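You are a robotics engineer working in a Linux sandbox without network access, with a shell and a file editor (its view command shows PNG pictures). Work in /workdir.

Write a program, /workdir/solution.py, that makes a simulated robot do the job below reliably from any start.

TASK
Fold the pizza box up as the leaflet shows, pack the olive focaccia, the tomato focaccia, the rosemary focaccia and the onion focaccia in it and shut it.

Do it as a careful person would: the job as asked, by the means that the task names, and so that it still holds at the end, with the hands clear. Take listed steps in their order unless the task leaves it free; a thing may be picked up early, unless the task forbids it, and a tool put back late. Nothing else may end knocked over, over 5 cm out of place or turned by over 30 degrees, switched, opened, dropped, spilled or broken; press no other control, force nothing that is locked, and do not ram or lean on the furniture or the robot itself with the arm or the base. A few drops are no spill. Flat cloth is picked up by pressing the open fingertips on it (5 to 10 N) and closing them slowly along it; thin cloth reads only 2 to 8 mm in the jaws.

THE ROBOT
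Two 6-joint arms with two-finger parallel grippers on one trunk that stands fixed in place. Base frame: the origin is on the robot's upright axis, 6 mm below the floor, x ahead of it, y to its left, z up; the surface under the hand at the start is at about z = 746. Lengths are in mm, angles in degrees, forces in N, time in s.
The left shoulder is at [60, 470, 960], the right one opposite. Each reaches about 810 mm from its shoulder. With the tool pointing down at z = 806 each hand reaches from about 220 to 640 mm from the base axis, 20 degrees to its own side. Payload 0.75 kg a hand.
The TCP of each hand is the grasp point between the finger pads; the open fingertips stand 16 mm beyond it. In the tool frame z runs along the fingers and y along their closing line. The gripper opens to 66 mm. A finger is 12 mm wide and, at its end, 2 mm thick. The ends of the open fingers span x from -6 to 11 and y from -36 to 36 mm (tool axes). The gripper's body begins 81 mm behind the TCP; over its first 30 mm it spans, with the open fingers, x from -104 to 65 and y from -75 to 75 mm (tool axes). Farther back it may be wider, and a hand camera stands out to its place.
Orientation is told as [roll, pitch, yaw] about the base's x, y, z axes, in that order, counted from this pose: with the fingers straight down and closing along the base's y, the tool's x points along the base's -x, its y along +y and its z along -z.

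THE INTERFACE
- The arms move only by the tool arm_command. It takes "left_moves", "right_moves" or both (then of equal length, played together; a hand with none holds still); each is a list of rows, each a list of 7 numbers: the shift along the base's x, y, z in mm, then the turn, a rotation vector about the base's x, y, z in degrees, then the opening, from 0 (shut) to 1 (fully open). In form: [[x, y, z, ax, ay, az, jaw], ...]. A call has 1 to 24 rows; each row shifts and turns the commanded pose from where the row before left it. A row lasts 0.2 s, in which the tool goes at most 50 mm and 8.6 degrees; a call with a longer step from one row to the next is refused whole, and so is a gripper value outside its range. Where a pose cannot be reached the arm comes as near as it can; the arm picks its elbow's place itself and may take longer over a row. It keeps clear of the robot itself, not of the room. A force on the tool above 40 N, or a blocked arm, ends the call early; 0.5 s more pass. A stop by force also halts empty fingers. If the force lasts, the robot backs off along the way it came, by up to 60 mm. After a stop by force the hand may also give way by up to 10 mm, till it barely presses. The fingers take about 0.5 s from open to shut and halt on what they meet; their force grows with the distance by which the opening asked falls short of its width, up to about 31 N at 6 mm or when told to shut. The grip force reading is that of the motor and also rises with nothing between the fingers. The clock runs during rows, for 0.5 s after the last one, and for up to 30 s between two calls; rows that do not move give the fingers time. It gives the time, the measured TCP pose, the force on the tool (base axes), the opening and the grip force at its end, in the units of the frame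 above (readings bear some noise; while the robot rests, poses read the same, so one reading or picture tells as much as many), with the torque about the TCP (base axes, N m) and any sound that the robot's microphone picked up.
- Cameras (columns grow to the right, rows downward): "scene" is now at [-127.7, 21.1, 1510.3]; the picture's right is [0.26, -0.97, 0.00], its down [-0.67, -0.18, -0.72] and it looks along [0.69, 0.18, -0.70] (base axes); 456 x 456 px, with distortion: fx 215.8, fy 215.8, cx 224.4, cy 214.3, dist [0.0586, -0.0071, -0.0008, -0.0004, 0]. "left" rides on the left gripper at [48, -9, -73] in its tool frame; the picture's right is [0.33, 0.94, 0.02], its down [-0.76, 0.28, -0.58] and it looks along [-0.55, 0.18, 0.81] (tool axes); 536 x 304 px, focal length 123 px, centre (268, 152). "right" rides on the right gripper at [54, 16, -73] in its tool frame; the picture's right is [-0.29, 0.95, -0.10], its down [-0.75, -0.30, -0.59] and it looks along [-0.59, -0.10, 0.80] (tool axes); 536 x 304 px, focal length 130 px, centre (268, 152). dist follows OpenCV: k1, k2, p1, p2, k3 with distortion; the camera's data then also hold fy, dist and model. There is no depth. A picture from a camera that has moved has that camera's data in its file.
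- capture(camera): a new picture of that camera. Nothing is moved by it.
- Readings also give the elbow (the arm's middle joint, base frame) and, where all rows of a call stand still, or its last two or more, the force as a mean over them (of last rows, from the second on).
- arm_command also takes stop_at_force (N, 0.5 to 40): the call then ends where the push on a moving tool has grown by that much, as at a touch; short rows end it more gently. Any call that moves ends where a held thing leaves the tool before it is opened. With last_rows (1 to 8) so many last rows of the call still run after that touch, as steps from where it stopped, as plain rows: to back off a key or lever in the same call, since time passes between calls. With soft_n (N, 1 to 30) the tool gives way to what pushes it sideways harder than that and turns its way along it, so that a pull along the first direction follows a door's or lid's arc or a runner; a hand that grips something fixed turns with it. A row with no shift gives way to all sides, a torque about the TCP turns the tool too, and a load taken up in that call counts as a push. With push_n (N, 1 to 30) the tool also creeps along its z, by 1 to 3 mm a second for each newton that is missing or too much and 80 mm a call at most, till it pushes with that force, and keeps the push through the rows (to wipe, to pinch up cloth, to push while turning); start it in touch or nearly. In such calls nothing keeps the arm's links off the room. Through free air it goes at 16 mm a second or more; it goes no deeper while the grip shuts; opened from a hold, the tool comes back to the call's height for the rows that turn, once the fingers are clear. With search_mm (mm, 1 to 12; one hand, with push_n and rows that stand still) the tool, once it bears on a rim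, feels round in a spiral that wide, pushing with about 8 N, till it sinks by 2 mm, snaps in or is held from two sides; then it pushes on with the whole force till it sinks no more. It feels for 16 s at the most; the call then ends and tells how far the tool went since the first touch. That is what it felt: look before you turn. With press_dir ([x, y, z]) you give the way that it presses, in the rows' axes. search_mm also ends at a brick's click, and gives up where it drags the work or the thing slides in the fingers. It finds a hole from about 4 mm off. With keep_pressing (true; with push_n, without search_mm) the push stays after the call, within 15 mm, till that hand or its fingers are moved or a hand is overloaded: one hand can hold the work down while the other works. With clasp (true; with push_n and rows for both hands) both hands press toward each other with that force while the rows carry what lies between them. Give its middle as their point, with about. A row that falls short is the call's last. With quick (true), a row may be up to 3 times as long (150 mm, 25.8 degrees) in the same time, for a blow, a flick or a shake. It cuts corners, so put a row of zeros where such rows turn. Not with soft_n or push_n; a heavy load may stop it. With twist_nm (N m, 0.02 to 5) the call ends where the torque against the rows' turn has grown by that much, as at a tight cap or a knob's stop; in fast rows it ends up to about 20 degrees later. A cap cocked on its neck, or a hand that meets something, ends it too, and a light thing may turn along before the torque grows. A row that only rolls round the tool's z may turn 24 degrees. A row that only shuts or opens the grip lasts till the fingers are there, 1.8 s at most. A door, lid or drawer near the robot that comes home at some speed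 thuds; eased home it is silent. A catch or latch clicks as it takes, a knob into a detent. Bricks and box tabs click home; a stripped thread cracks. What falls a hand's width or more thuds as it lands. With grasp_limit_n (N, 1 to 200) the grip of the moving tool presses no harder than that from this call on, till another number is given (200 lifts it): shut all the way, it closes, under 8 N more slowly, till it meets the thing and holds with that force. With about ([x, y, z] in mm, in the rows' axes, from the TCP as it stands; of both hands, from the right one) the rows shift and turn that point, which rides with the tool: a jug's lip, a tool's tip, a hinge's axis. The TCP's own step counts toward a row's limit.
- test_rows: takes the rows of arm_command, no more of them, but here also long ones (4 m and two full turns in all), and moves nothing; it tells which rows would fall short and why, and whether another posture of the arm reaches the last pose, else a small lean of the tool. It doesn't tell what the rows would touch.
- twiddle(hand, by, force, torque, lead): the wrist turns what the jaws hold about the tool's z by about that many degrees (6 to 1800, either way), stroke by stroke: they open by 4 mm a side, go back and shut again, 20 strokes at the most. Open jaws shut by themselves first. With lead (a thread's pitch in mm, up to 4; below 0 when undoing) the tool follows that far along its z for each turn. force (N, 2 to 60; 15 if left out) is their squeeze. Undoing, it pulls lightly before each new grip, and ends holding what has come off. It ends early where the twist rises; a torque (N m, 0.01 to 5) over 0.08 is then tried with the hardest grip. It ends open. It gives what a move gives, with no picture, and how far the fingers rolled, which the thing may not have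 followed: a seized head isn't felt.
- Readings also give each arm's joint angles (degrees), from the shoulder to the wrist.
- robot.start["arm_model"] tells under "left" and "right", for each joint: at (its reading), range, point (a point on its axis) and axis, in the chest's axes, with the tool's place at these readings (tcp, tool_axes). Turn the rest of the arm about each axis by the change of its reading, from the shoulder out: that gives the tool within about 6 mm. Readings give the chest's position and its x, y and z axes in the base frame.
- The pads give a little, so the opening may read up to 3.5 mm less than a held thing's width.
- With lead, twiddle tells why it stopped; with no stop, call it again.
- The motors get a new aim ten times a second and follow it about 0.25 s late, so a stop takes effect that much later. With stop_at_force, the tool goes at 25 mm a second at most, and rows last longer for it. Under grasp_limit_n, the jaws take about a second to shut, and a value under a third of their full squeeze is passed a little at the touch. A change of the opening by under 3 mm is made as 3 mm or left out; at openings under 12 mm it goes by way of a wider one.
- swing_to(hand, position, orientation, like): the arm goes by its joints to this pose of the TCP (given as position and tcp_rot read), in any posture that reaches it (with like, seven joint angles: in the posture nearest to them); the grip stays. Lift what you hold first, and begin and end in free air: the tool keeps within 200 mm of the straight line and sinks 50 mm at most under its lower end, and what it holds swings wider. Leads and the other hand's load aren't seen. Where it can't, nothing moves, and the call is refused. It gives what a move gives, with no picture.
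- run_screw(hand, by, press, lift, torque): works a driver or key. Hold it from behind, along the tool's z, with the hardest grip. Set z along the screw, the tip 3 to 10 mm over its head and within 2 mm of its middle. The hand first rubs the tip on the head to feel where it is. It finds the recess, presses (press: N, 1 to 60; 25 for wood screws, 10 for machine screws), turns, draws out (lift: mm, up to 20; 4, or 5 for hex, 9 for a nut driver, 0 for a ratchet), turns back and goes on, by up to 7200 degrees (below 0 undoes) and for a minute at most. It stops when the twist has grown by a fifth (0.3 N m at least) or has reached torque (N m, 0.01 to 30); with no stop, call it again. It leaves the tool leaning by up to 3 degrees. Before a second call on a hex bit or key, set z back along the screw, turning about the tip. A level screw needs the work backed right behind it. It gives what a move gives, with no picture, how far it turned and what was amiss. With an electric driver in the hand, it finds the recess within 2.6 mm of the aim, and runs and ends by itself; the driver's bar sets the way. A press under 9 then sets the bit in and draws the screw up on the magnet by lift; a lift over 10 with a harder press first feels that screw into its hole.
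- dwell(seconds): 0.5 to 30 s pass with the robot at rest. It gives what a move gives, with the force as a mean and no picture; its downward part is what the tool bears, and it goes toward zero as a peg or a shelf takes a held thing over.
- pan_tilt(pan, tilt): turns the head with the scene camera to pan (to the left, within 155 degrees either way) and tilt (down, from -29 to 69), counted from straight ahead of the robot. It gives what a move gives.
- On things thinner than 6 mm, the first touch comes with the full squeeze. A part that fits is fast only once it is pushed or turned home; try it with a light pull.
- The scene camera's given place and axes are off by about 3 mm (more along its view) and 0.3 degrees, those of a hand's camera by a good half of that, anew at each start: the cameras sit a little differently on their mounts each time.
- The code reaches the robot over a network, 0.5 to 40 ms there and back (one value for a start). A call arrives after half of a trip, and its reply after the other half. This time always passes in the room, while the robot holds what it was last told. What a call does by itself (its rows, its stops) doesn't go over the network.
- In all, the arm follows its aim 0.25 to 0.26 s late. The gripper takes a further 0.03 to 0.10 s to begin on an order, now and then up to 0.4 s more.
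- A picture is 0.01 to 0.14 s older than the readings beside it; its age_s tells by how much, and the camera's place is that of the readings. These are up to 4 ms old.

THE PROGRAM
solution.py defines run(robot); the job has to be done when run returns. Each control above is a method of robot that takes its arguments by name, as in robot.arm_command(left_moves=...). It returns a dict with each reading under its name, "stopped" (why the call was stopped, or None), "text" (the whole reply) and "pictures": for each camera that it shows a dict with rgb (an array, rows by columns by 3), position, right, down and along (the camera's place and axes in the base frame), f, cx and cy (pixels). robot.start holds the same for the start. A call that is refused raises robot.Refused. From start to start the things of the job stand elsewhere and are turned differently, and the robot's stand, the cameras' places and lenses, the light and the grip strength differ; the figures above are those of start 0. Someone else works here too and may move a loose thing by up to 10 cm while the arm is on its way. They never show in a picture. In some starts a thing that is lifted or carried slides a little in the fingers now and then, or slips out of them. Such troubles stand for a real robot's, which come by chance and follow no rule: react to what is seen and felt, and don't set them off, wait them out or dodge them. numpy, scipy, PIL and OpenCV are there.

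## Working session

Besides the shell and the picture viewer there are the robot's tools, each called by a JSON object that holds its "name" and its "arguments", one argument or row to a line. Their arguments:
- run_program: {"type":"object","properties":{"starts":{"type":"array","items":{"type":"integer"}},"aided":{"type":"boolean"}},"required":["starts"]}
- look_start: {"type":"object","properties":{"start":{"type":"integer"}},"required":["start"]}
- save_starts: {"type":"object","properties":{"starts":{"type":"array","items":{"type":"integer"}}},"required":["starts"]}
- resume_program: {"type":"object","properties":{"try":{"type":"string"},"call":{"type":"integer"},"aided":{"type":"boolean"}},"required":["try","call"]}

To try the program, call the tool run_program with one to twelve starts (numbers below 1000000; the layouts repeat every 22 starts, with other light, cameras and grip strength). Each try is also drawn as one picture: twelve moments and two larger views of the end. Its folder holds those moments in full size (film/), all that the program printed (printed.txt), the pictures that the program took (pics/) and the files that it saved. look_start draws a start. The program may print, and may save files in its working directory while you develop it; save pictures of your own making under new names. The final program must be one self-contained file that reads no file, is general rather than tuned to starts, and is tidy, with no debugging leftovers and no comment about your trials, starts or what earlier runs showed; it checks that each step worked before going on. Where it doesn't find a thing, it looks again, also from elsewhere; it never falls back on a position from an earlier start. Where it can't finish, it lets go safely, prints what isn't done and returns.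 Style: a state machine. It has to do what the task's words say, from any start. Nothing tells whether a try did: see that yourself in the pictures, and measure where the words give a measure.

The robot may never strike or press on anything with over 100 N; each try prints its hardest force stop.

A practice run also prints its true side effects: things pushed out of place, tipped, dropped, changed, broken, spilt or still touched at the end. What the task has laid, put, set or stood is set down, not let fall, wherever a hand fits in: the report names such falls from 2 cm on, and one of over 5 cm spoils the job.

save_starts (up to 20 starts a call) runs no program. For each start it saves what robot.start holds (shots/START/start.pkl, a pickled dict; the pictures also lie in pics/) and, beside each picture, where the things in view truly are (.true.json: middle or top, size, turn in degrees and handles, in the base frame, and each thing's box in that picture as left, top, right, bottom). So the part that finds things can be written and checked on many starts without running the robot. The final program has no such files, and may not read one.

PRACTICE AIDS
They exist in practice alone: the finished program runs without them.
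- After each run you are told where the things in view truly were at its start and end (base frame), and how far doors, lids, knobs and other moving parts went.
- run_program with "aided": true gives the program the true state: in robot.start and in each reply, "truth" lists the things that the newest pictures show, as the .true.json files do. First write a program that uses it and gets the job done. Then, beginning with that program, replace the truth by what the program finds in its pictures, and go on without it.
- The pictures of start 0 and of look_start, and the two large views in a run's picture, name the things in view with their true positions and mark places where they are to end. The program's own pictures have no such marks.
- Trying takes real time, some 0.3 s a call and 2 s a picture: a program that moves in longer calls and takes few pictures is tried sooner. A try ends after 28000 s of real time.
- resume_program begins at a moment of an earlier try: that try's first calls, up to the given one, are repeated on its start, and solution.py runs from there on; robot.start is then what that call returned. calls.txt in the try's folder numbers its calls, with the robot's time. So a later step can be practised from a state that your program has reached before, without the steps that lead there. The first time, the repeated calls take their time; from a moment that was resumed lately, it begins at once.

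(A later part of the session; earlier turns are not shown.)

```bash
cd /workdir && ls && wc -l src/*.py && cat mk.sh && cat src/a_head.py src/b_kin.py src/c_arms.py
```

```text
__pycache__
a.txt
b.txt
bd.py
cal0.py
cal1.py
cal2.py
cal3.py
cam.py
det.py
ed.py
fit0.py
geo_truth.py
handview.py
kin0.py
lg.py
lib0.py
logs.py
mk.sh
mkrooms.py
mont.py
off.py
old
oor.py
pc.py
pics
plan0.py
res.py
rooms.pkl
runs
seq.py
shots
show.sh
sim.py
solution.py
src
src_065
src_066
src_069
src_079
src_081
start0
stiff.py
summ.py
summ2.py
t.py
topview.py
trk.py
trk2.py
trk3.py
true_poses.pkl
tv.py
vv.py
  104 src/a_head.py
  108 src/b_kin.py
  208 src/c_arms.py
  112 src/d_box.py
  159 src/e_sight.py
   91 src/f_room.py
  166 src/g_strokes.py
  124 src/h_plan.py
  149 src/i_worker.py
  449 src/j_skills.py
   78 src/m_job.py
   98 src/x_dev.py
 1846 total
#!/bin/bash
cd /workdir; cat src/[a-x]_*.py - > solution.py; python3 -m py_compile solution.py
"""Folds a pizza box from its flat blank, packs four focaccias in it and shuts it."""
import collections
import contextlib
import enum
import functools
import itertools
import re

import cv2
import numpy as np
from scipy.interpolate import interp1d
from scipy.ndimage import distance_transform_edt, map_coordinates
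from scipy.spatial.distance import cdist
from scipy.spatial.transform import Rotation


class Trouble(Exception):
    """A step could not be carried out."""


# ---------------------------------------------------------------- geometry

EX, EY, EZ = np.eye(3)
ZERO = np.zeros(3)


def sind(a):
    return np.sin(np.radians(a))


def cosd(a):
    return np.cos(np.radians(a))


def acosd(c):
    return np.degrees(np.arccos(np.clip(c, -1, 1)))


def atan2d(y, x):
    return np.degrees(np.arctan2(y, x))


def wrap(a, period=360.0):
    return (a + period / 2) % period - period / 2


def excess(a):
    return np.maximum(a, 0)


def unit(v):
    v = np.asarray(v, float)
    return v / (np.linalg.norm(v, axis=-1, keepdims=True) + 1e-12)


def axis_turn(axis, angle):
    R = np.zeros(np.shape(angle) + (3, 3))
    i, j = (axis + 1) % 3, (axis + 2) % 3
    R[..., axis, axis] = 1
    R[..., i, i] = R[..., j, j] = cosd(angle)
    R[..., j, i] = sind(angle)
    R[..., i, j] = -R[..., j, i]
    return R


rx, ry, rz = (functools.partial(axis_turn, axis) for axis in range(3))


def turn(vector):
    """Rotation matrix of a rotation vector in degrees."""
    return cv2.Rodrigues(np.radians(np.asarray(vector, float)))[0]


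def turn_vector(R):
    return Rotation.from_matrix(R).as_rotvec(degrees=True)


def frame(R=np.eye(3), p=(0, 0, 0)):
    T = np.zeros(np.broadcast_shapes(np.shape(R)[:-2], np.shape(p)[:-1]) + (4, 4))
    T[..., :3, :3], T[..., :3, 3], T[..., 3, 3] = R, p, 1
    return T


def inverse(T):
    return frame(T[:3, :3].T, -T[:3, :3].T @ T[:3, 3])


def apply(T, points):
    """Takes a point or an array of points along with a motion, or a list of points with each of many motions."""
    shift = T[..., :3, 3] if np.ndim(points) == 1 else T[..., None, :3, 3]
    return np.asarray(points, float) @ np.swapaxes(T[..., :3, :3], -1, -2) + shift


def about(R, point):
    """The rigid motion that turns by R about a point."""
    return frame(R, np.asarray(point, float) - R @ point)


def blend(A, B, s, point=(0, 0, 0)):
    """The pose a share s of the way from A to B; the given tool point goes straight."""
    R = turn(s * turn_vector(B[:3, :3] @ A[:3, :3].T)) @ A[:3, :3]
    return frame(R, (1 - s) * apply(A, point) + s * apply(B, point) - R @ point)




# ---------------------------------------------------------------- arm kinematics (for one pose or an array of them)

SIDE = {"left": 1, "right": -1}
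OTHER = {"left": "right", "right": "left"}
DOWN = np.diag([-1.0, 1.0, -1.0])
FLANGE = np.array([[0, 0, 1.0], [0, 1, 0], [-1, 0, 0]])
UPPER_ARM, FOREARM, HAND = np.array([59.55, 0, 300.0]), 300.0, 199.8
JOINT_RANGE = np.array([[-175, 175], [-104, 70], [2, 178], [-175, 175], [3, 126], [-175, 175]])
BODY_FRONT, BODY_TOP = 178.0, 852.0
OPENING = 66.0
TIP = np.array([0.5, 0, 17.0])
FINGERS = np.array([(a * (5.5 + 0.37 * d), b * (2 + 0.36 * d), -d) for d in range(0, 61, 2) for a in (1, -1) for b in (1, -1)])


def shoulder(hand):
    return np.array([60.0, 470.0 * SIDE[hand], 959.9])


def wrist(hand, T):
    """The wrist as seen from the shoulder."""
    return T[..., :3, 3] - HAND * T[..., :3, 2] - shoulder(hand)


def forward(hand, q):
    """TCP pose at the six joint angles q."""
    s, q = -SIDE[hand], np.moveaxis(q, -1, 0)
    upper = rz(s * q[0]) @ ry(q[1])
    fore = upper @ ry(q[2] - 90)
    tool = fore @ rx(s * q[3]) @ ry(q[4]) @ rx(s * q[5])
    return frame(tool @ FLANGE, shoulder(hand) + upper @ UPPER_ARM + FOREARM * fore[..., 0] + HAND * tool[..., 0])


def joints_for(hand, T):
    """Elbow-up joint angles for a TCP pose."""
    s, w = -SIDE[hand], wrist(hand, T)
    a, b, d = np.linalg.norm(UPPER_ARM), FOREARM, np.linalg.norm(w, axis=-1)
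    crank, azimuth = atan2d(UPPER_ARM[0], UPPER_ARM[2]), atan2d(w[..., 1], w[..., 0])
    lift = acosd(w[..., 2] / d) - crank - acosd((a * a + d * d - b * b) / (2 * a * d))
    bend = 180 + crank - acosd((a * a + b * b - d * d) / (2 * a * b))
    M = ry(90 - lift - bend) @ rz(-azimuth) @ T[..., :3, :3] @ FLANGE.T
    return np.stack([s * azimuth, lift, bend, s * atan2d(M[..., 1, 0], -M[..., 2, 0]),
                     acosd(M[..., 0, 0]), s * atan2d(M[..., 0, 1], M[..., 0, 2])], -1)


def joint_margin(hand, T):
    """Degrees left to the nearest joint end, or millimetres to full stretch; negative out of reach."""
    q = joints_for(hand, T)
    return np.minimum(np.minimum(q - JOINT_RANGE[:, 0], JOINT_RANGE[:, 1] - q).min(-1),
                      602 - np.linalg.norm(wrist(hand, T), axis=-1))


def attitude(yaw, lean=0.0, toward=0.0):
    """Tool turned by yaw about the upright, its tips then swung by lean toward an azimuth."""
    return rz(toward) @ ry(-lean) @ rz(yaw - toward) @ DOWN


def tip_at(place, R, point=TIP):
    """TCP pose that puts a tool point at a place."""
    return frame(R, np.asarray(place, float) - R @ point)


def pad(side, jaw=1.0):
    """Tool point at the end of one finger's pad."""
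    return TIP + [0, side * jaw * OPENING / 2, 0]


def raised(T, height):
    return frame(p=height * EZ) @ T


def drawn_back(T, distance):
    return T @ frame(p=-distance * EZ)


def hull(hand, T, jaw=1.0):
    """Balls (x, y, z, radius) that cover the hand and the forearm."""
    w = jaw * OPENING / 2
    finger = [(0, 2, 12, 6), (0, 4, 0, 10), (9, 7, -18, 11), (-9, 7, -18, 11), (15, 11, -40, 14), (-15, 11, -40, 14), (0, 11, -60, 18)]
    balls = np.array([(x, s * (w + y), z, r) for s in (1, -1) for x, y, z, r in finger]
                     + [(0, y, -86, 22) for y in (-56, -28, 0, 28, 56)]
                     + [(48, 10, -84, 21), (48, -10, -84, 21), (-96, 0, -117, 34), (-55, 0, -117, 26)]
                     + [(0, 0, z, 40) for z in (-125, -160, -200)], float)
    centres, q = apply(T, balls[:, :3]), joints_for(hand, T)
    elbow = shoulder(hand) + rz(-SIDE[hand] * q[..., 0]) @ ry(q[..., 1]) @ UPPER_ARM
    centres = np.concatenate([centres, np.linspace(elbow, centres[..., -1, :], 6, False, axis=-2)], -2)
    return np.insert(centres, 3, np.r_[balls[:, 3], [36] * 6], -1)


def sweep(hand, poses):
    return hull(hand, np.array(list(poses))).reshape(-1, 4)


def gap(a, b):
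    """Least distance from a set of balls, or from each of many sets, to the balls b."""
    flat = a.reshape(-1, 4)
    return ((cdist(flat[:, :3], b[:, :3]) - b[:, 3]).min(1, initial=1e3) - flat[:, 3]).reshape(a.shape[:-1]).min(-1)


def unease(hand, T, jaw=1.0):
    """How awkward a pose is for an arm: 0 when it is comfortable and clear of the robot's body."""
    x, y, z, r = np.moveaxis(hull(hand, T, jaw)[..., :-6, :], -1, 0)
    sx, sy, sz = shoulder(hand)
    slab, pedestal = np.maximum(x - BODY_FRONT, z - BODY_TOP), np.maximum(np.hypot(x - sx, y - sy) - 68, z - sz - 55)
    body = (np.minimum(slab, pedestal) - r).min(-1)
    stretch = np.linalg.norm(wrist(hand, T), axis=-1)
    return excess(stretch - 530) / 4 + excess(195 - stretch) / 2 + 1.5 * excess(12 - joint_margin(hand, T)) + 2 * excess(18 - body)
# ---------------------------------------------------------------- moving the arms

JOINT_FRICTION = np.array([0.34, 0.72, 0.52, 0.15, 0.15, 0.3])
JOINT_STIFFNESS = np.array([1.25, 4.8, 3.7, 1.2, 2.0, 0.4])


def sag(q):
    """How far each soft joint must be led to bear the arm's weight."""
    level = sind(q[1] + q[2])
    return np.array([0, -0.9 * sind(q[1] + 11) - 0.6 * level, -0.55 * level, 0, 0, 0])


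class Arm:
    """What is known of one arm: readings, their errors and the pose last commanded."""

    def __init__(self, hand, reply):
        self.hand = hand
        self.zero, self.sense, self.bias = np.zeros((3, 6))
        self.jaw = 1.0
        self.push = np.zeros(3)
        self.read(reply)
        self.command = self.goal = self.reading
        self.aim = self.ordered = self.q_before = self.q

    def read(self, reply):
        h = self.hand
        R = Rotation.from_euler("xyz", reply[h + "_tcp_rot"], degrees=True).as_matrix() @ DOWN
        self.reading = frame(R, reply[h + "_position"])
        self.q = np.delete(reply[h + "_joint angles"], 2)
        exact = joints_for(h, self.reading)
        if np.abs(exact - self.q).max() < 2:
            self.q = exact
        self.force = np.array(reply.get(h + "_mean force", reply[h + "_force"]), float)
        self.width = reply[h + "_grip_width"]

    @property
    def pose(self):
        """Best estimate of where the tool truly is."""
        return forward(self.hand, self.q + self.zero)

    def tip(self, point=TIP):
        return apply(self.pose, point)

    def lag(self):
        return apply(self.goal, TIP) - self.tip()

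    def balls(self):
        """Balls that cover the whole arm."""
        balls = hull(self.hand, self.pose, self.width / OPENING)
        return np.vstack([balls, np.linspace(balls[-6] + [0, 0, 0, 14], [*shoulder(self.hand), 50], 7)])

    def levers(self, q):
        """How the fingertips move with each joint, in metres a radian."""
        here = apply(forward(self.hand, q), TIP)
        return np.array([apply(forward(self.hand, q + d), TIP) - here for d in 0.0573 * np.eye(6)])

    def strain(self, q):
        """How far each soft joint must be led to bear the arm and exert self.push."""
        return sag(q) + (self.levers(q) @ self.push / JOINT_STIFFNESS if self.push.any() else 0.0)

    def stiffness(self):
        """Newtons at the fingertips for each millimetre that they are held off their command."""
        levers = self.levers(self.q)
        return np.linalg.inv(17.45 * levers.T @ (levers / JOINT_STIFFNESS[:, None]))

    def row_to(self, goal, jaw, push):
        """The row that takes the tool to a true pose, leading each joint by its friction."""
        q, self.push = joints_for(self.hand, goal) - self.zero, push
        self.sense = np.clip(self.sense + (q - self.aim) / 0.12, -1, 1)
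        self.ordered = q + self.bias + JOINT_FRICTION * self.sense + self.strain(q)
        command = forward(self.hand, self.ordered)
        shift = command[:3, 3] - self.command[:3, 3]
        spin = turn_vector(command[:3, :3] @ self.command[:3, :3].T)
        share = min(1.0, 49 / (np.linalg.norm(shift) + 1e-9), 8.5 / (np.linalg.norm(spin) + 1e-9))
        self.command = frame(turn(share * spin) @ self.command[:3, :3], self.command[:3, 3] + share * shift)
        self.aim, self.goal, self.jaw = q, goal, jaw
        return [float(v) for v in (*(share * shift), *(share * spin), np.clip(jaw, 0, 1))]

    def learn(self):
        """In free air, splits each joint's lag behind its command into friction and sag."""
        lag = self.ordered - self.q - self.strain(self.q)
        sliding = self.sense * (self.q - self.q_before) > 0.12
        held = np.clip(self.bias, lag - JOINT_FRICTION, lag + JOINT_FRICTION)
        self.bias += 0.6 * (np.where(sliding, lag - JOINT_FRICTION * np.sign(self.sense), held) - self.bias)
        self.sense = np.clip((lag - self.bias) / JOINT_FRICTION, -1, 1)
        self.aim = self.q.copy()


class Arms:
    """Moves both arms along paths of true poses."""

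    def __init__(self, robot):
        self.robot = robot
        self.arm = {h: Arm(h, robot.start) for h in SIDE}
        self.sounds = []

    def __getitem__(self, hand):
        return self.arm[hand]

    def balls(self):
        return np.vstack([arm.balls() for arm in self.arm.values()])

    def take(self, reply):
        for arm in self.arm.values():
            arm.read(reply)
        self.sounds += [str(v) for k, v in reply.items() if "sound" in k or "heard" in k]
        return reply

    def chain(self, hand, marks, speed=30.0):
        """Cuts a path through marks of (pose, jaw, push) into rows; speed is in mm a row."""
        arm = self.arm[hand]
        rows = [(arm.goal, arm.jaw, arm.push)]
        for pose, jaw, push in marks:
            last, last_jaw, last_push = rows[-1]
            far = np.linalg.norm(pose[:3, 3] - last[:3, 3]) / speed
            spin = np.linalg.norm(turn_vector(pose[:3, :3] @ last[:3, :3].T)) / min(6.5, 1.5 + speed / 2)
            n = int(np.ceil(max(1, far, spin, 3 * abs(jaw - last_jaw), np.linalg.norm(push - last_push) / 3)))
            rows += [(blend(last, pose, s, TIP), last_jaw + s * (jaw - last_jaw), last_push + s * (push - last_push))
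                     for s in np.arange(1, n + 1) / n]
        return rows[1:]

    def steps(self, hand, poses, jaw=None, push=None, speed=30.0):
        arm = self.arm[hand]
        jaw = arm.jaw if jaw is None else jaw
        push = arm.push if push is None else np.asarray(push, float)
        return self.chain(hand, [(pose, jaw, push) for pose in poses or [arm.goal]], speed)

    def play(self, plans, **options):
        """Plays the steps of one or both hands together."""
        count = max(len(p) for p in plans.values())
        plans = {h: p + p[-1:] * (count - len(p)) for h, p in plans.items()}
        for h, plan in plans.items():
            self.arm[h].q_before = self.arm[h].q
            if joint_margin(h, np.array([step[0] for step in plan])).min() < -15:
                raise Trouble(f"a path of the {h} hand is out of reach")
        done = 0
        while done < count:
            rows = {h + "_moves": [self.arm[h].row_to(*s) for s in p[done:done + 24]] for h, p in plans.items()}
            reply = self.take(self.robot.arm_command(**rows, **options))
            slip = re.search(r"row (\d+).*left the tool", reply["stopped"] or "")
            if reply["stopped"]:
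                self.anchor(*SIDE)
                if not slip:
                    raise Trouble(reply["stopped"])
                plans = {h: plans.get(h, [(arm.goal, arm.jaw, arm.push)] * count) for h, arm in self.arm.items()}
            for hand in SIDE:
                if any(key.startswith(hand) and "out of reach" in key for key in reply):
                    self.anchor(hand)
                    if np.linalg.norm(self.arm[hand].lag()) > 25:
                        raise Trouble(f"the {hand} hand fell short of its goal")
            done = min(done + int(slip[1]), count - 1) if slip else done + 24

    def move(self, hand, *poses, jaw=None, push=None, speed=30.0, **options):
        self.play({hand: self.steps(hand, poses, jaw, push, speed)}, **options)

    def follow(self, hand, legs, speed=5.0, most=10.0):
        """Follows legs of (pose, jaw, expected load), pushing harder where the tool falls behind."""
        arm, extra = self.arm[hand], np.zeros(3)
        for leg in legs:
            self.play({hand: self.chain(hand, [(pose, jaw, load + extra) for pose, jaw, load in leg], speed)})
            extra += 0.6 * arm.stiffness() @ arm.lag()
            extra *= min(1.0, most / (np.linalg.norm(extra) + 1e-9))
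            yield extra

    def bear(self, hand, force, idle):
        """With the fingertips stuck on something, trims the push until the reading matches."""
        arm = self.arm[hand]
        for _ in range(2):
            missing = force + arm.force - idle
            if np.linalg.norm(missing) < 3.5:
                break
            self.move(hand, push=arm.push + 0.8 * missing)

    def settle(self, hand, within=1.5, tries=2):
        """In free air, corrects the command until the tool rests at its goal."""
        arm = self.arm[hand]
        for _ in range(tries):
            if np.linalg.norm(arm.lag()) < within:
                break
            arm.learn()
            self.move(hand, arm.goal)

    def reach(self, hand, *poses, within=1.5, **how):
        """Moves through free air and settles at the last pose."""
        plan = self.steps(hand, poses, **how)
        before = plan[-2][0] if len(plan) > 1 else self.arm[hand].goal
        end, *rest = plan[-1]
        self.play({hand: plan[:-1] + [(blend(before, end, s), *rest) for s in (0.6, 0.88, 1.0)]})
        self.settle(hand, within)

    def anchor(self, *hands):
        """Tells hands outright to stay where they are, so that the poses from which rows count are known."""
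        for hand in hands:
            arm = self.arm[hand]
            arm.aim, arm.ordered = arm.q, arm.q + sag(arm.q)
            arm.command = forward(hand, arm.ordered)
            angles = Rotation.from_matrix(arm.command[:3, :3] @ DOWN).as_euler("xyz", degrees=True)
            with contextlib.suppress(self.robot.Refused):
                self.take(self.robot.swing_to(hand=hand, position=arm.command[:3, 3].tolist(), orientation=angles.tolist(),
                                              like=np.insert(arm.ordered, 2, 0).tolist()))

    def nudge(self, hand, offset, **how):
        self.move(hand, frame(p=offset) @ self.arm[hand].goal, **how)

    def wait(self, seconds):
        self.take(self.robot.dwell(seconds=seconds))
```

```bash
cd /workdir && cat src/d_box.py src/e_sight.py src/f_room.py
```

```text
# ---------------------------------------------------------------- the box

CARD = 3.0
ENDS = {"far": 1, "near": -1}


def symmetric(half):
    return half + [(-x, y) for x, y in half[::-1]]


def cutting_plan():
    """Each panel of the flat blank: its parent, a point on its crease, its way out from there, its outline."""
    plan = {
        "base": (None, (0, 0), (0, 1), symmetric([(101.5, -81.5), (101.5, 81.5)])),
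        "front": ("base", (0, -81.5), (0, -1), symmetric([(100.5, -129.6), (100.5, -81.5)])),
        "top": ("front", (0, -129.6), (0, -1), symmetric([(99.5, -136.4), (99.5, -129.6)])),
        "inner": ("top", (0, -136.4), (0, -1),
                  symmetric([(36, -181.7), (39, -184.8), (73, -184.8), (76, -181.7), (98, -181.7), (99, -136.4)])),
        "back": ("base", (0, 81.5), (0, 1), symmetric([(100.5, 81.5), (100.5, 129.7)])),
        "lid": ("back", (0, 129.7), (0, 1), symmetric([(97, 129.7), (97, 282.5)])),
        "flap": ("lid", (0, 282.5), (0, 1), symmetric([(95, 282.5), (79.3, 322.5)])),
    }
    for end, s in ENDS.items():
        for name, parent, crease, out, outline in (
                ("side", "base", (101.5, 0), (1, 0), [(101.5, -78), (149.8, -78), (149.8, 78), (101.5, 78)]),
                ("front ear", end + " side", (125, -78.1), (0, -1),
                 [(103, -137), (138.5, -137), (148.3, -118), (148.3, -78.1), (103, -78.1)]),
                ("back ear", end + " side", (125, 78.1), (0, 1),
                 [(103.5, 78.1), (147, 78.1), (147, 114), (136.5, 132.2), (103.5, 132.2)]),
                ("wing", "lid", (97, 206), (1, 0),
                 [(97, 135.5), (104.5, 135.5), (127, 161), (135.5, 179), (135.5, 262.5), (97, 276)])):
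            plan[f"{end} {name}"] = (parent, (s * crease[0], crease[1]), (s * out[0], out[1]),
                                     [(s * x, y) for x, y in outline[::s]])
    return {name: Panel(parent, np.array([*crease, 0.0]), np.array([*out, 0.0]), np.c_[outline, np.zeros(len(outline))])
            for name, (parent, crease, out, outline) in plan.items()}


Panel = collections.namedtuple("Panel", "parent crease out outline")
PANELS = cutting_plan()


def rim_points():
    """Points along the panels' outlines: their panel numbers, places in the flat blank and ways out."""
    found = []
    for number, panel in enumerate(PANELS.values()):
        corners = panel.outline
        winding = np.sign(np.cross(corners, np.roll(corners, -1, 0))[:, 2].sum())
        for a, b in zip(corners, np.roll(corners, -1, 0)):
            length = np.linalg.norm(b - a)
            found += [(number, a + along * unit(b - a), winding * np.cross(unit(b - a), EZ))
                      for along in np.linspace(3.5, length - 3.5, int(length / 6))]
    return map(np.array, zip(*found))


def panel_chart():
    chart = np.full((700, 700), -1, np.int16)
    for number, panel in enumerate(PANELS.values()):
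        cv2.fillPoly(chart, [np.int32(np.rint(panel.outline[:, :2] + 350))], number)
    return chart


RIM_PANEL, RIM, RIM_OUT = rim_points()
PANEL_CHART = panel_chart()


def panel_at(points):
    """Numbers of the panels at points of the flat blank, -1 off it."""
    column, row = np.clip(np.rint(points[:, :2] + 350), 0, 699).astype(int).T
    return PANEL_CHART[row, column]


def carry(places, panels, points):
    """Takes points of the flat blank along with their panels."""
    return np.einsum("nij,nj->ni", places[panels, :3, :3], points) + places[panels, :3, 3]


@functools.lru_cache(4096)
def hinge(name, angle):
    panel = PANELS[name]
    return about(turn(angle * np.cross(panel.out, EZ)), panel.crease)


class Box:
    """Where the box is and how far each crease is folded. Its y points to the lid."""

    def __init__(self, pose, angle=None):
        self.pose = pose
        self.angle = dict(dict.fromkeys(PANELS, 0.0), **(angle or {}))

    def folded(self, angles):
        return Box(self.pose, dict(self.angle, **angles))

    def places(self):
        """For each panel, the motion that takes it from the flat blank to where it is."""
        places = {None: self.pose}
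        for name, panel in PANELS.items():
            places[name] = places[panel.parent] @ hinge(name, float(self.angle[name]))
        del places[None]
        return places

    def place(self, name):
        return self.places()[name]

    def way(self, vector):
        return self.pose[:3, :3] @ np.asarray(vector, float)

    def balls(self):
        """Balls along the rims of the panels."""
        points = carry(np.array(list(self.places().values())), RIM_PANEL[::2], RIM[::2])
        return np.c_[points, np.full(len(points), CARD / 2)]


# ---------------------------------------------------------------- seeing

CELL = 4.0
GRID = np.stack(np.meshgrid(np.arange(60, 860, CELL), np.arange(-620, 780, CELL), [0.0], indexing="ij"), -1)[:, :, 0]
SPHERE = unit(list(itertools.product((-1, 0, 1), repeat=3)))
WORKTOP = GRID[42:128:3, 80:268:3].reshape(-1, 3)


def cell_of(points):
    """Index into GRID of the cells under the points."""
    ij = np.rint((np.asarray(points)[..., :2] - GRID[0, 0, :2]) / CELL).astype(int)
    return tuple(np.moveaxis(np.clip(ij, 0, np.array(GRID.shape[:2]) - 1), -1, 0))


def nudged(v):
    """The small motion given by a shift and a rotation vector."""
    return frame(turn(v[3:6]), v[:3])


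class Shot:
    """A picture and its camera. The warmth of a pixel is 0 on the table and 1 or more on card."""

    def __init__(self, camera, picture, arm, table):
        self.camera, self.rgb = camera, picture["rgb"].astype(np.float32)
        self.told = self.pose = frame(np.array([picture[k] for k in ("right", "down", "along")]).T, picture["position"])
        self.focal = np.array([picture["f"], picture.get("fy", picture["f"])])
        self.centre = np.array([picture["cx"], picture["cy"]])
        self.dist = picture.get("dist", np.zeros(5))
        if arm:
            self.q, self.mount = arm.q, inverse(arm.reading) @ self.told
            self.pose = arm.pose @ self.mount
        self.red, green, blue = cv2.split(cv2.GaussianBlur(self.rgb, (0, 0), 0.6) + 4)
        redness, blueness = np.log(self.red / green) + np.clip(self.red - 235, 0, 20) / 160, np.log(blue / green)
        uv = self.project(WORKTOP + table * EZ)
        uv = uv[self.inside(uv)] if self.inside(uv).sum() > 60 else self.centre * (1 + np.mgrid[-1:1:30j, -1:1:30j].reshape(2, -1).T)
        self.lit = np.float32(np.maximum(self.red, green) > 0.34 * np.percentile(self.sample(green, uv), 80))
        reds, blues, lit = (self.sample(cv2.blur(image, (5, 5)), uv) for image in (redness, blueness, self.lit))
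        cloth = np.argsort(reds - lit)[int(0.04 * lit.sum()):int(0.2 * lit.sum()) + 1]
        self.exposure = np.sqrt(np.median(self.sample(green, uv[cloth])))
        redness, blueness = redness - np.median(reds[cloth]), blueness - np.median(blues[cloth])
        self.warmth = (redness - 0.7 * np.maximum(blueness, 0)) / 0.22
        self.pale = np.clip(cv2.blur(blueness, (3, 3)) / 0.06 - 0.8, 0, 1)

    def project(self, points, pose=None):
        local = apply(inverse(self.pose if pose is None else pose), points)
        x, y = np.moveaxis(np.clip(local[..., :2] / np.maximum(local[..., 2:], 1.0), -30, 30), -1, 0)
        k1, k2, p1, p2, k3 = self.dist
        r2 = np.minimum(x * x + y * y, 3.5)
        radial = 1 + r2 * (k1 + r2 * (k2 + r2 * k3))
        return self.centre + self.focal * np.stack([x * radial + 2 * p1 * x * y + p2 * (r2 + 2 * x * x),
                                                    y * radial + 2 * p2 * x * y + p1 * (r2 + 2 * y * y)], -1)

    def inside(self, uv, margin=2):
        return ((uv >= margin) & (uv < np.array(self.rgb.shape[1::-1]) - 1 - margin)).all(-1)

    def sample(self, image, uv):
        return map_coordinates(image, [uv[..., 1], uv[..., 0]], order=1)

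    def cardness(self):
        """1 on card, -1 on the table and 0 on dark or grey things."""
        return np.clip(2.5 * self.warmth - 1.25, -1, 1) * self.lit * (1 - self.pale)

    def from_above(self, image, height):
        """The image laid out on the level plane at a height, cell by cell of GRID."""
        return self.sample(image, self.project(GRID + height * EZ))

    def cover(self, box):
        """The pixels that the box covers."""
        mask = np.zeros(self.red.shape, np.float32)
        for name, T in box.places().items():
            for face in (-CARD / 2, CARD / 2):
                cv2.fillPoly(mask, [np.int32(16 * self.project(apply(T, PANELS[name].outline + face * EZ)))], 1.0, shift=4)
        return mask

    def discs(self, balls):
        """The pixels that the balls cover."""
        mask = np.zeros(self.red.shape, np.float32)
        for *centre, radius in balls[(balls[:, :3] - self.pose[:3, 3]) @ self.pose[:3, 2] > balls[:, 3] + 3]:
            cv2.fillConvexPoly(mask, cv2.convexHull(np.int32(self.project(centre + radius * SPHERE))), 1.0)
        return mask

    def rims(self, box):
        """The points of the box's rims that are in sight: their panels, flat places, pixels and outward normals."""
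        T, eye = np.array(list(box.places().values())), self.pose[:3, 3]
        uv, ahead, beyond, above = (self.project(carry(T, RIM_PANEL, RIM + step))
                                    for step in (0, np.cross(EZ, RIM_OUT), RIM_OUT, EZ))
        normal = unit((ahead - uv)[:, ::-1] * [1, -1])
        normal *= np.sign(((beyond - uv) * normal).sum(1, keepdims=True))
        flat = RIM + CARD / 2 * np.sign(((above - uv) * normal).sum(1, keepdims=True)) * EZ
        points = carry(T, RIM_PANEL, flat)
        uv = self.project(points)
        seen = self.inside(uv) & ((points - eye) @ self.pose[:3, 2] > 25)
        for number, back in enumerate(map(inverse, T)):
            a, b = apply(back, eye), apply(back, points)
            crossing = a + (b - a) * a[2] / (a[2] - b[:, 2:] + 1e-9)
            seen &= ~((np.sign(a[2]) * b[:, 2] < -2) & (panel_at(crossing) == number))
        return RIM_PANEL[seen], flat[seen], uv[seen], normal[seen]

    def outline(self, box, window):
        """Finds the edges between card and table within a window of pixels round the box's expected outline."""
        panel, flat, uv, normal = self.rims(box)
        cover = self.cover(box)
        outer = sum(self.sample(cover, uv + d * normal) for d in (2.2, 3.5)) < 0.3
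        panel, flat, uv, normal = panel[outer], flat[outer], uv[outer], normal[outer]
        steps = np.arange(-window - 2.5, window + 2.6, 0.25)
        red, warmth, lit = (self.sample(image, uv[:, None] + steps[:, None] * normal[:, None])
                            for image in (self.red, self.warmth, self.lit))
        change = np.clip(warmth[:, :-20] - warmth[:, 20:] - 0.3, 0, 0.3) * (warmth[:, 20:] < 0.55) * (lit[:, :-20] * lit[:, 20:] > 0.9)
        strength = change * (np.abs(red[:, 8:-12] - red[:, 12:-8]) + 12 * (warmth[:, 8:-12] - warmth[:, 12:-8]))
        found = strength.max(1, initial=0) > 1.5
        target = uv + steps[10:-10][strength.argmax(1)][:, None] * normal
        return panel[found], flat[found], target[found], normal[found]


def adjust(model, spread, shots, windows):
    """Fits the parameters of a model, which gives a box and camera poses, to the edges in the shots.

    The parameters start at 0 and are expected within their spread. Also returns the edge points matched in each shot."""
    x = np.zeros(len(spread))
    for window in windows:
        box, poses = model(x)
        for shot, pose in zip(shots, poses):
            shot.pose = pose
        edges = [shot.outline(box, window / (2 if shot.camera == "scene" else 1)) for shot in shots]

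        def misses(x):
            box, poses = model(x)
            T = np.array(list(box.places().values()))
            return [((shot.project(carry(T, panel, flat), pose) - target) * normal).sum(1)
                    for shot, pose, (panel, flat, target, normal) in zip(shots, poses, edges)]

        miss = np.concatenate(misses(x))
        slope = np.array([np.concatenate(misses(x + 0.01 * d)) - miss for d in np.diag(spread)]).T / 0.01
        step = np.zeros(len(x))
        for scale in np.geomspace(window, window / 6, 6):
            weight = 0.8 / (1 + ((miss + slope @ step) / scale) ** 2) ** 2 / max(1, window / 4)
            step = -np.linalg.solve(slope.T @ (weight[:, None] * slope) + np.eye(len(x)), slope.T @ (weight * miss) + x / spread)
        x = x + step * spread
    for shot, pose in zip(shots, model(x)[1]):
        shot.pose = pose
    return x, misses(x)


def search_table(shot, box, yaws):
    """The place on the table where a box of this shape best explains a shot, and how well, up to 1."""
    level = box.pose[2, 3]
    cardness, half, found = shot.from_above(shot.cardness(), level), 100, []
    padded = np.pad(cardness, half)
    for yaw in yaws:
        i, j = cell_of(box.pose[:3, 3])
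        shadow = shot.from_above(shot.cover(Box(frame(rz(yaw), GRID[i, j] + level * EZ), box.angle)), level)
        shadow = np.pad(shadow, half)[i:i + 2 * half + 1, j:j + 2 * half + 1]
        ring = cv2.dilate(shadow, np.ones((11, 11))) - shadow
        score = cv2.matchTemplate(padded, shadow / shadow.sum() - ring / ring.sum(), cv2.TM_CCORR) / 2
        found.append((score.max(), frame(rz(yaw), GRID.reshape(-1, 3)[score.argmax()] + level * EZ)))
    score, pose = max(found, key=lambda f: f[0])
    return Box(pose, box.angle), score




# ---------------------------------------------------------------- the focaccias and the room

PIECE = np.array([57.0, 43.5, 21.0])
BOARD = 12.0


def patch(size, step):
    """Points that cover a level rectangle about the origin."""
    x, y = (np.linspace(-s / 2, s / 2, int(s / step) + 1) for s in size)
    return np.stack(np.meshgrid(x, y, [0.0], indexing="ij"), -1)[:, :, 0]


def find_pieces(shot, centre, span):
    """Poses of the golden oblongs that a shot shows in a level square about a centre, the plainest first."""
    points = patch((span, span), 1.5) + centre
    uv = shot.project(points)
    red, _, blue = cv2.split(np.sqrt(shot.rgb))
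    golden = shot.sample(red - blue, uv) / shot.exposure
    blind = np.float32(~shot.inside(uv))
    yaws, scores = np.arange(-90, 90, 4), []
    for yaw in yaws:
        stencil = (patch((90, 90), 1.5) @ rz(yaw))[..., :2]
        beyond = np.abs(stencil) - PIECE[:2] / 2
        core = np.float32(beyond.max(-1) < -2)
        sides = []
        for axis, sign in itertools.product((0, 1), (1, -1)):
            side = (sign * stencil[..., axis] > 0) & (beyond[..., 1 - axis] < -3)
            inner, outer = (side * excess(3.5 - np.abs(beyond[..., axis] - d)) for d in (-3.5, 4.5))
            sides.append(cv2.filter2D(golden, -1, 0.7 * inner / inner.sum() + 0.3 * core / core.sum() - outer / outer.sum()))
        scores.append(excess(sides).prod(0) ** 0.125 * excess(np.min(sides, 0)) ** 0.5 * (cv2.filter2D(blind, -1, core) < 1))
    best, which, found = np.max(scores, 0), np.argmax(scores, 0), []
    while best.max() > 0.02:
        peak = np.unravel_index(best.argmax(), best.shape)
        found.append((best[peak], frame(rz(yaws[which[peak]]), points[peak])))
        best[np.linalg.norm(points - points[peak], axis=-1) < 38] = 0
    return found


def blobs(mask, least):
    """The convex hulls of the connected parts of a mask over GRID that cover at least so many square centimetres."""
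    count, labels, stats, _ = cv2.connectedComponentsWithStats(cv2.morphologyEx(np.uint8(mask), cv2.MORPH_OPEN, np.ones((3, 3))))
    areas = stats[:, cv2.CC_STAT_AREA] * CELL ** 2 / 100
    return [convex(labels == n) for n in np.argsort(-areas) if n and areas[n] >= least]


def convex(mask):
    return cv2.fillConvexPoly(np.uint8(mask), cv2.convexHull(cv2.findNonZero(np.uint8(mask))), 1) > 0


class Room:
    """The table, the board and the leaflet, as the scene camera shows them beside the box."""

    def __init__(self, shot, box, robot):
        self.level = box.pose[2, 3] - CARD / 2
        card, hidden, warmth, pale, lit, green = (shot.from_above(image, self.level) for image in (
            shot.cover(box), shot.discs(robot), shot.warmth, shot.pale, shot.lit, shot.rgb[..., 1]))
        open_view = (hidden < 0.5) & (cv2.dilate(card, np.ones((5, 5))) < 0.5) & shot.inside(shot.project(GRID + self.level * EZ))
        cloth = np.uint8(open_view & (warmth < 0.5) & (pale < 0.5) & (lit > 0.5))
        self.table = blobs(cv2.morphologyEx(cloth, cv2.MORPH_OPEN, np.ones((7, 7))) + cv2.dilate(card, np.ones((9, 9))) > 0.5, 0)[0]
        self.inland = CELL * (distance_transform_edt(self.table) - distance_transform_edt(~self.table))
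        bright = green * cv2.GaussianBlur(1.0 * cloth, (0, 0), 22) > 1.2 * cv2.GaussianBlur(green * cloth, (0, 0), 22)
        tall = blobs(open_view & bright & (GRID[..., 0] > box.pose[0, 3] + 60), 60)
        self.leaflet = np.any([0 * bright] + [blob for blob in tall if blob[-10:].any() and self.inland[blob].max() > 25], 0)
        boards = blobs(open_view & (warmth > 0.7) & ~self.leaflet & (self.inland > 8), 150)
        if not boards:
            raise Trouble("the serving board was not found")
        self.board = boards[0]
        self.ramp = np.zeros(bright.shape)
        inward = unit((shot.pose[:3, 3] - GRID) * [1, 1, 0])
        for depth in np.arange(0, 170, CELL):
            self.ramp[self.leaflet[cell_of(GRID + depth * inward)]] = 12 + 1.55 * depth
        self.furnish(None)

    def board_centre(self):
        return GRID[self.board].mean(0) + (self.level + BOARD + PIECE[2] / 2) * EZ

    def furnish(self, pieces):
        """Works out the distance to all things, with the focaccias at these poses or else anywhere on the board."""
        self.pieces = pieces
        height = np.maximum(self.ramp, self.board * (BOARD + (PIECE[2] if pieces is None else 0)))
        for pose in pieces or ():
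            height[cell_of(apply(pose, patch(PIECE[:2], 2)))] = BOARD + PIECE[2]
        coarse = cv2.dilate(height, np.ones((2, 2)))[::2, ::2]
        self.distance = distance_transform_edt(coarse[..., None] <= np.arange(-4, 360, 2 * CELL).clip(0) - 1e-3 * (coarse[..., None] > 0), 2 * CELL)

    def gap(self, balls):
        """Least distance from a set of balls, or from each of many sets, to the things on the table."""
        index = (balls[..., :3] - GRID[0, 0] - self.level * EZ) / (2 * CELL)
        return (map_coordinates(self.distance, np.moveaxis(index, -1, 0), order=1, mode="nearest") - balls[..., 3]).min(-1)
```

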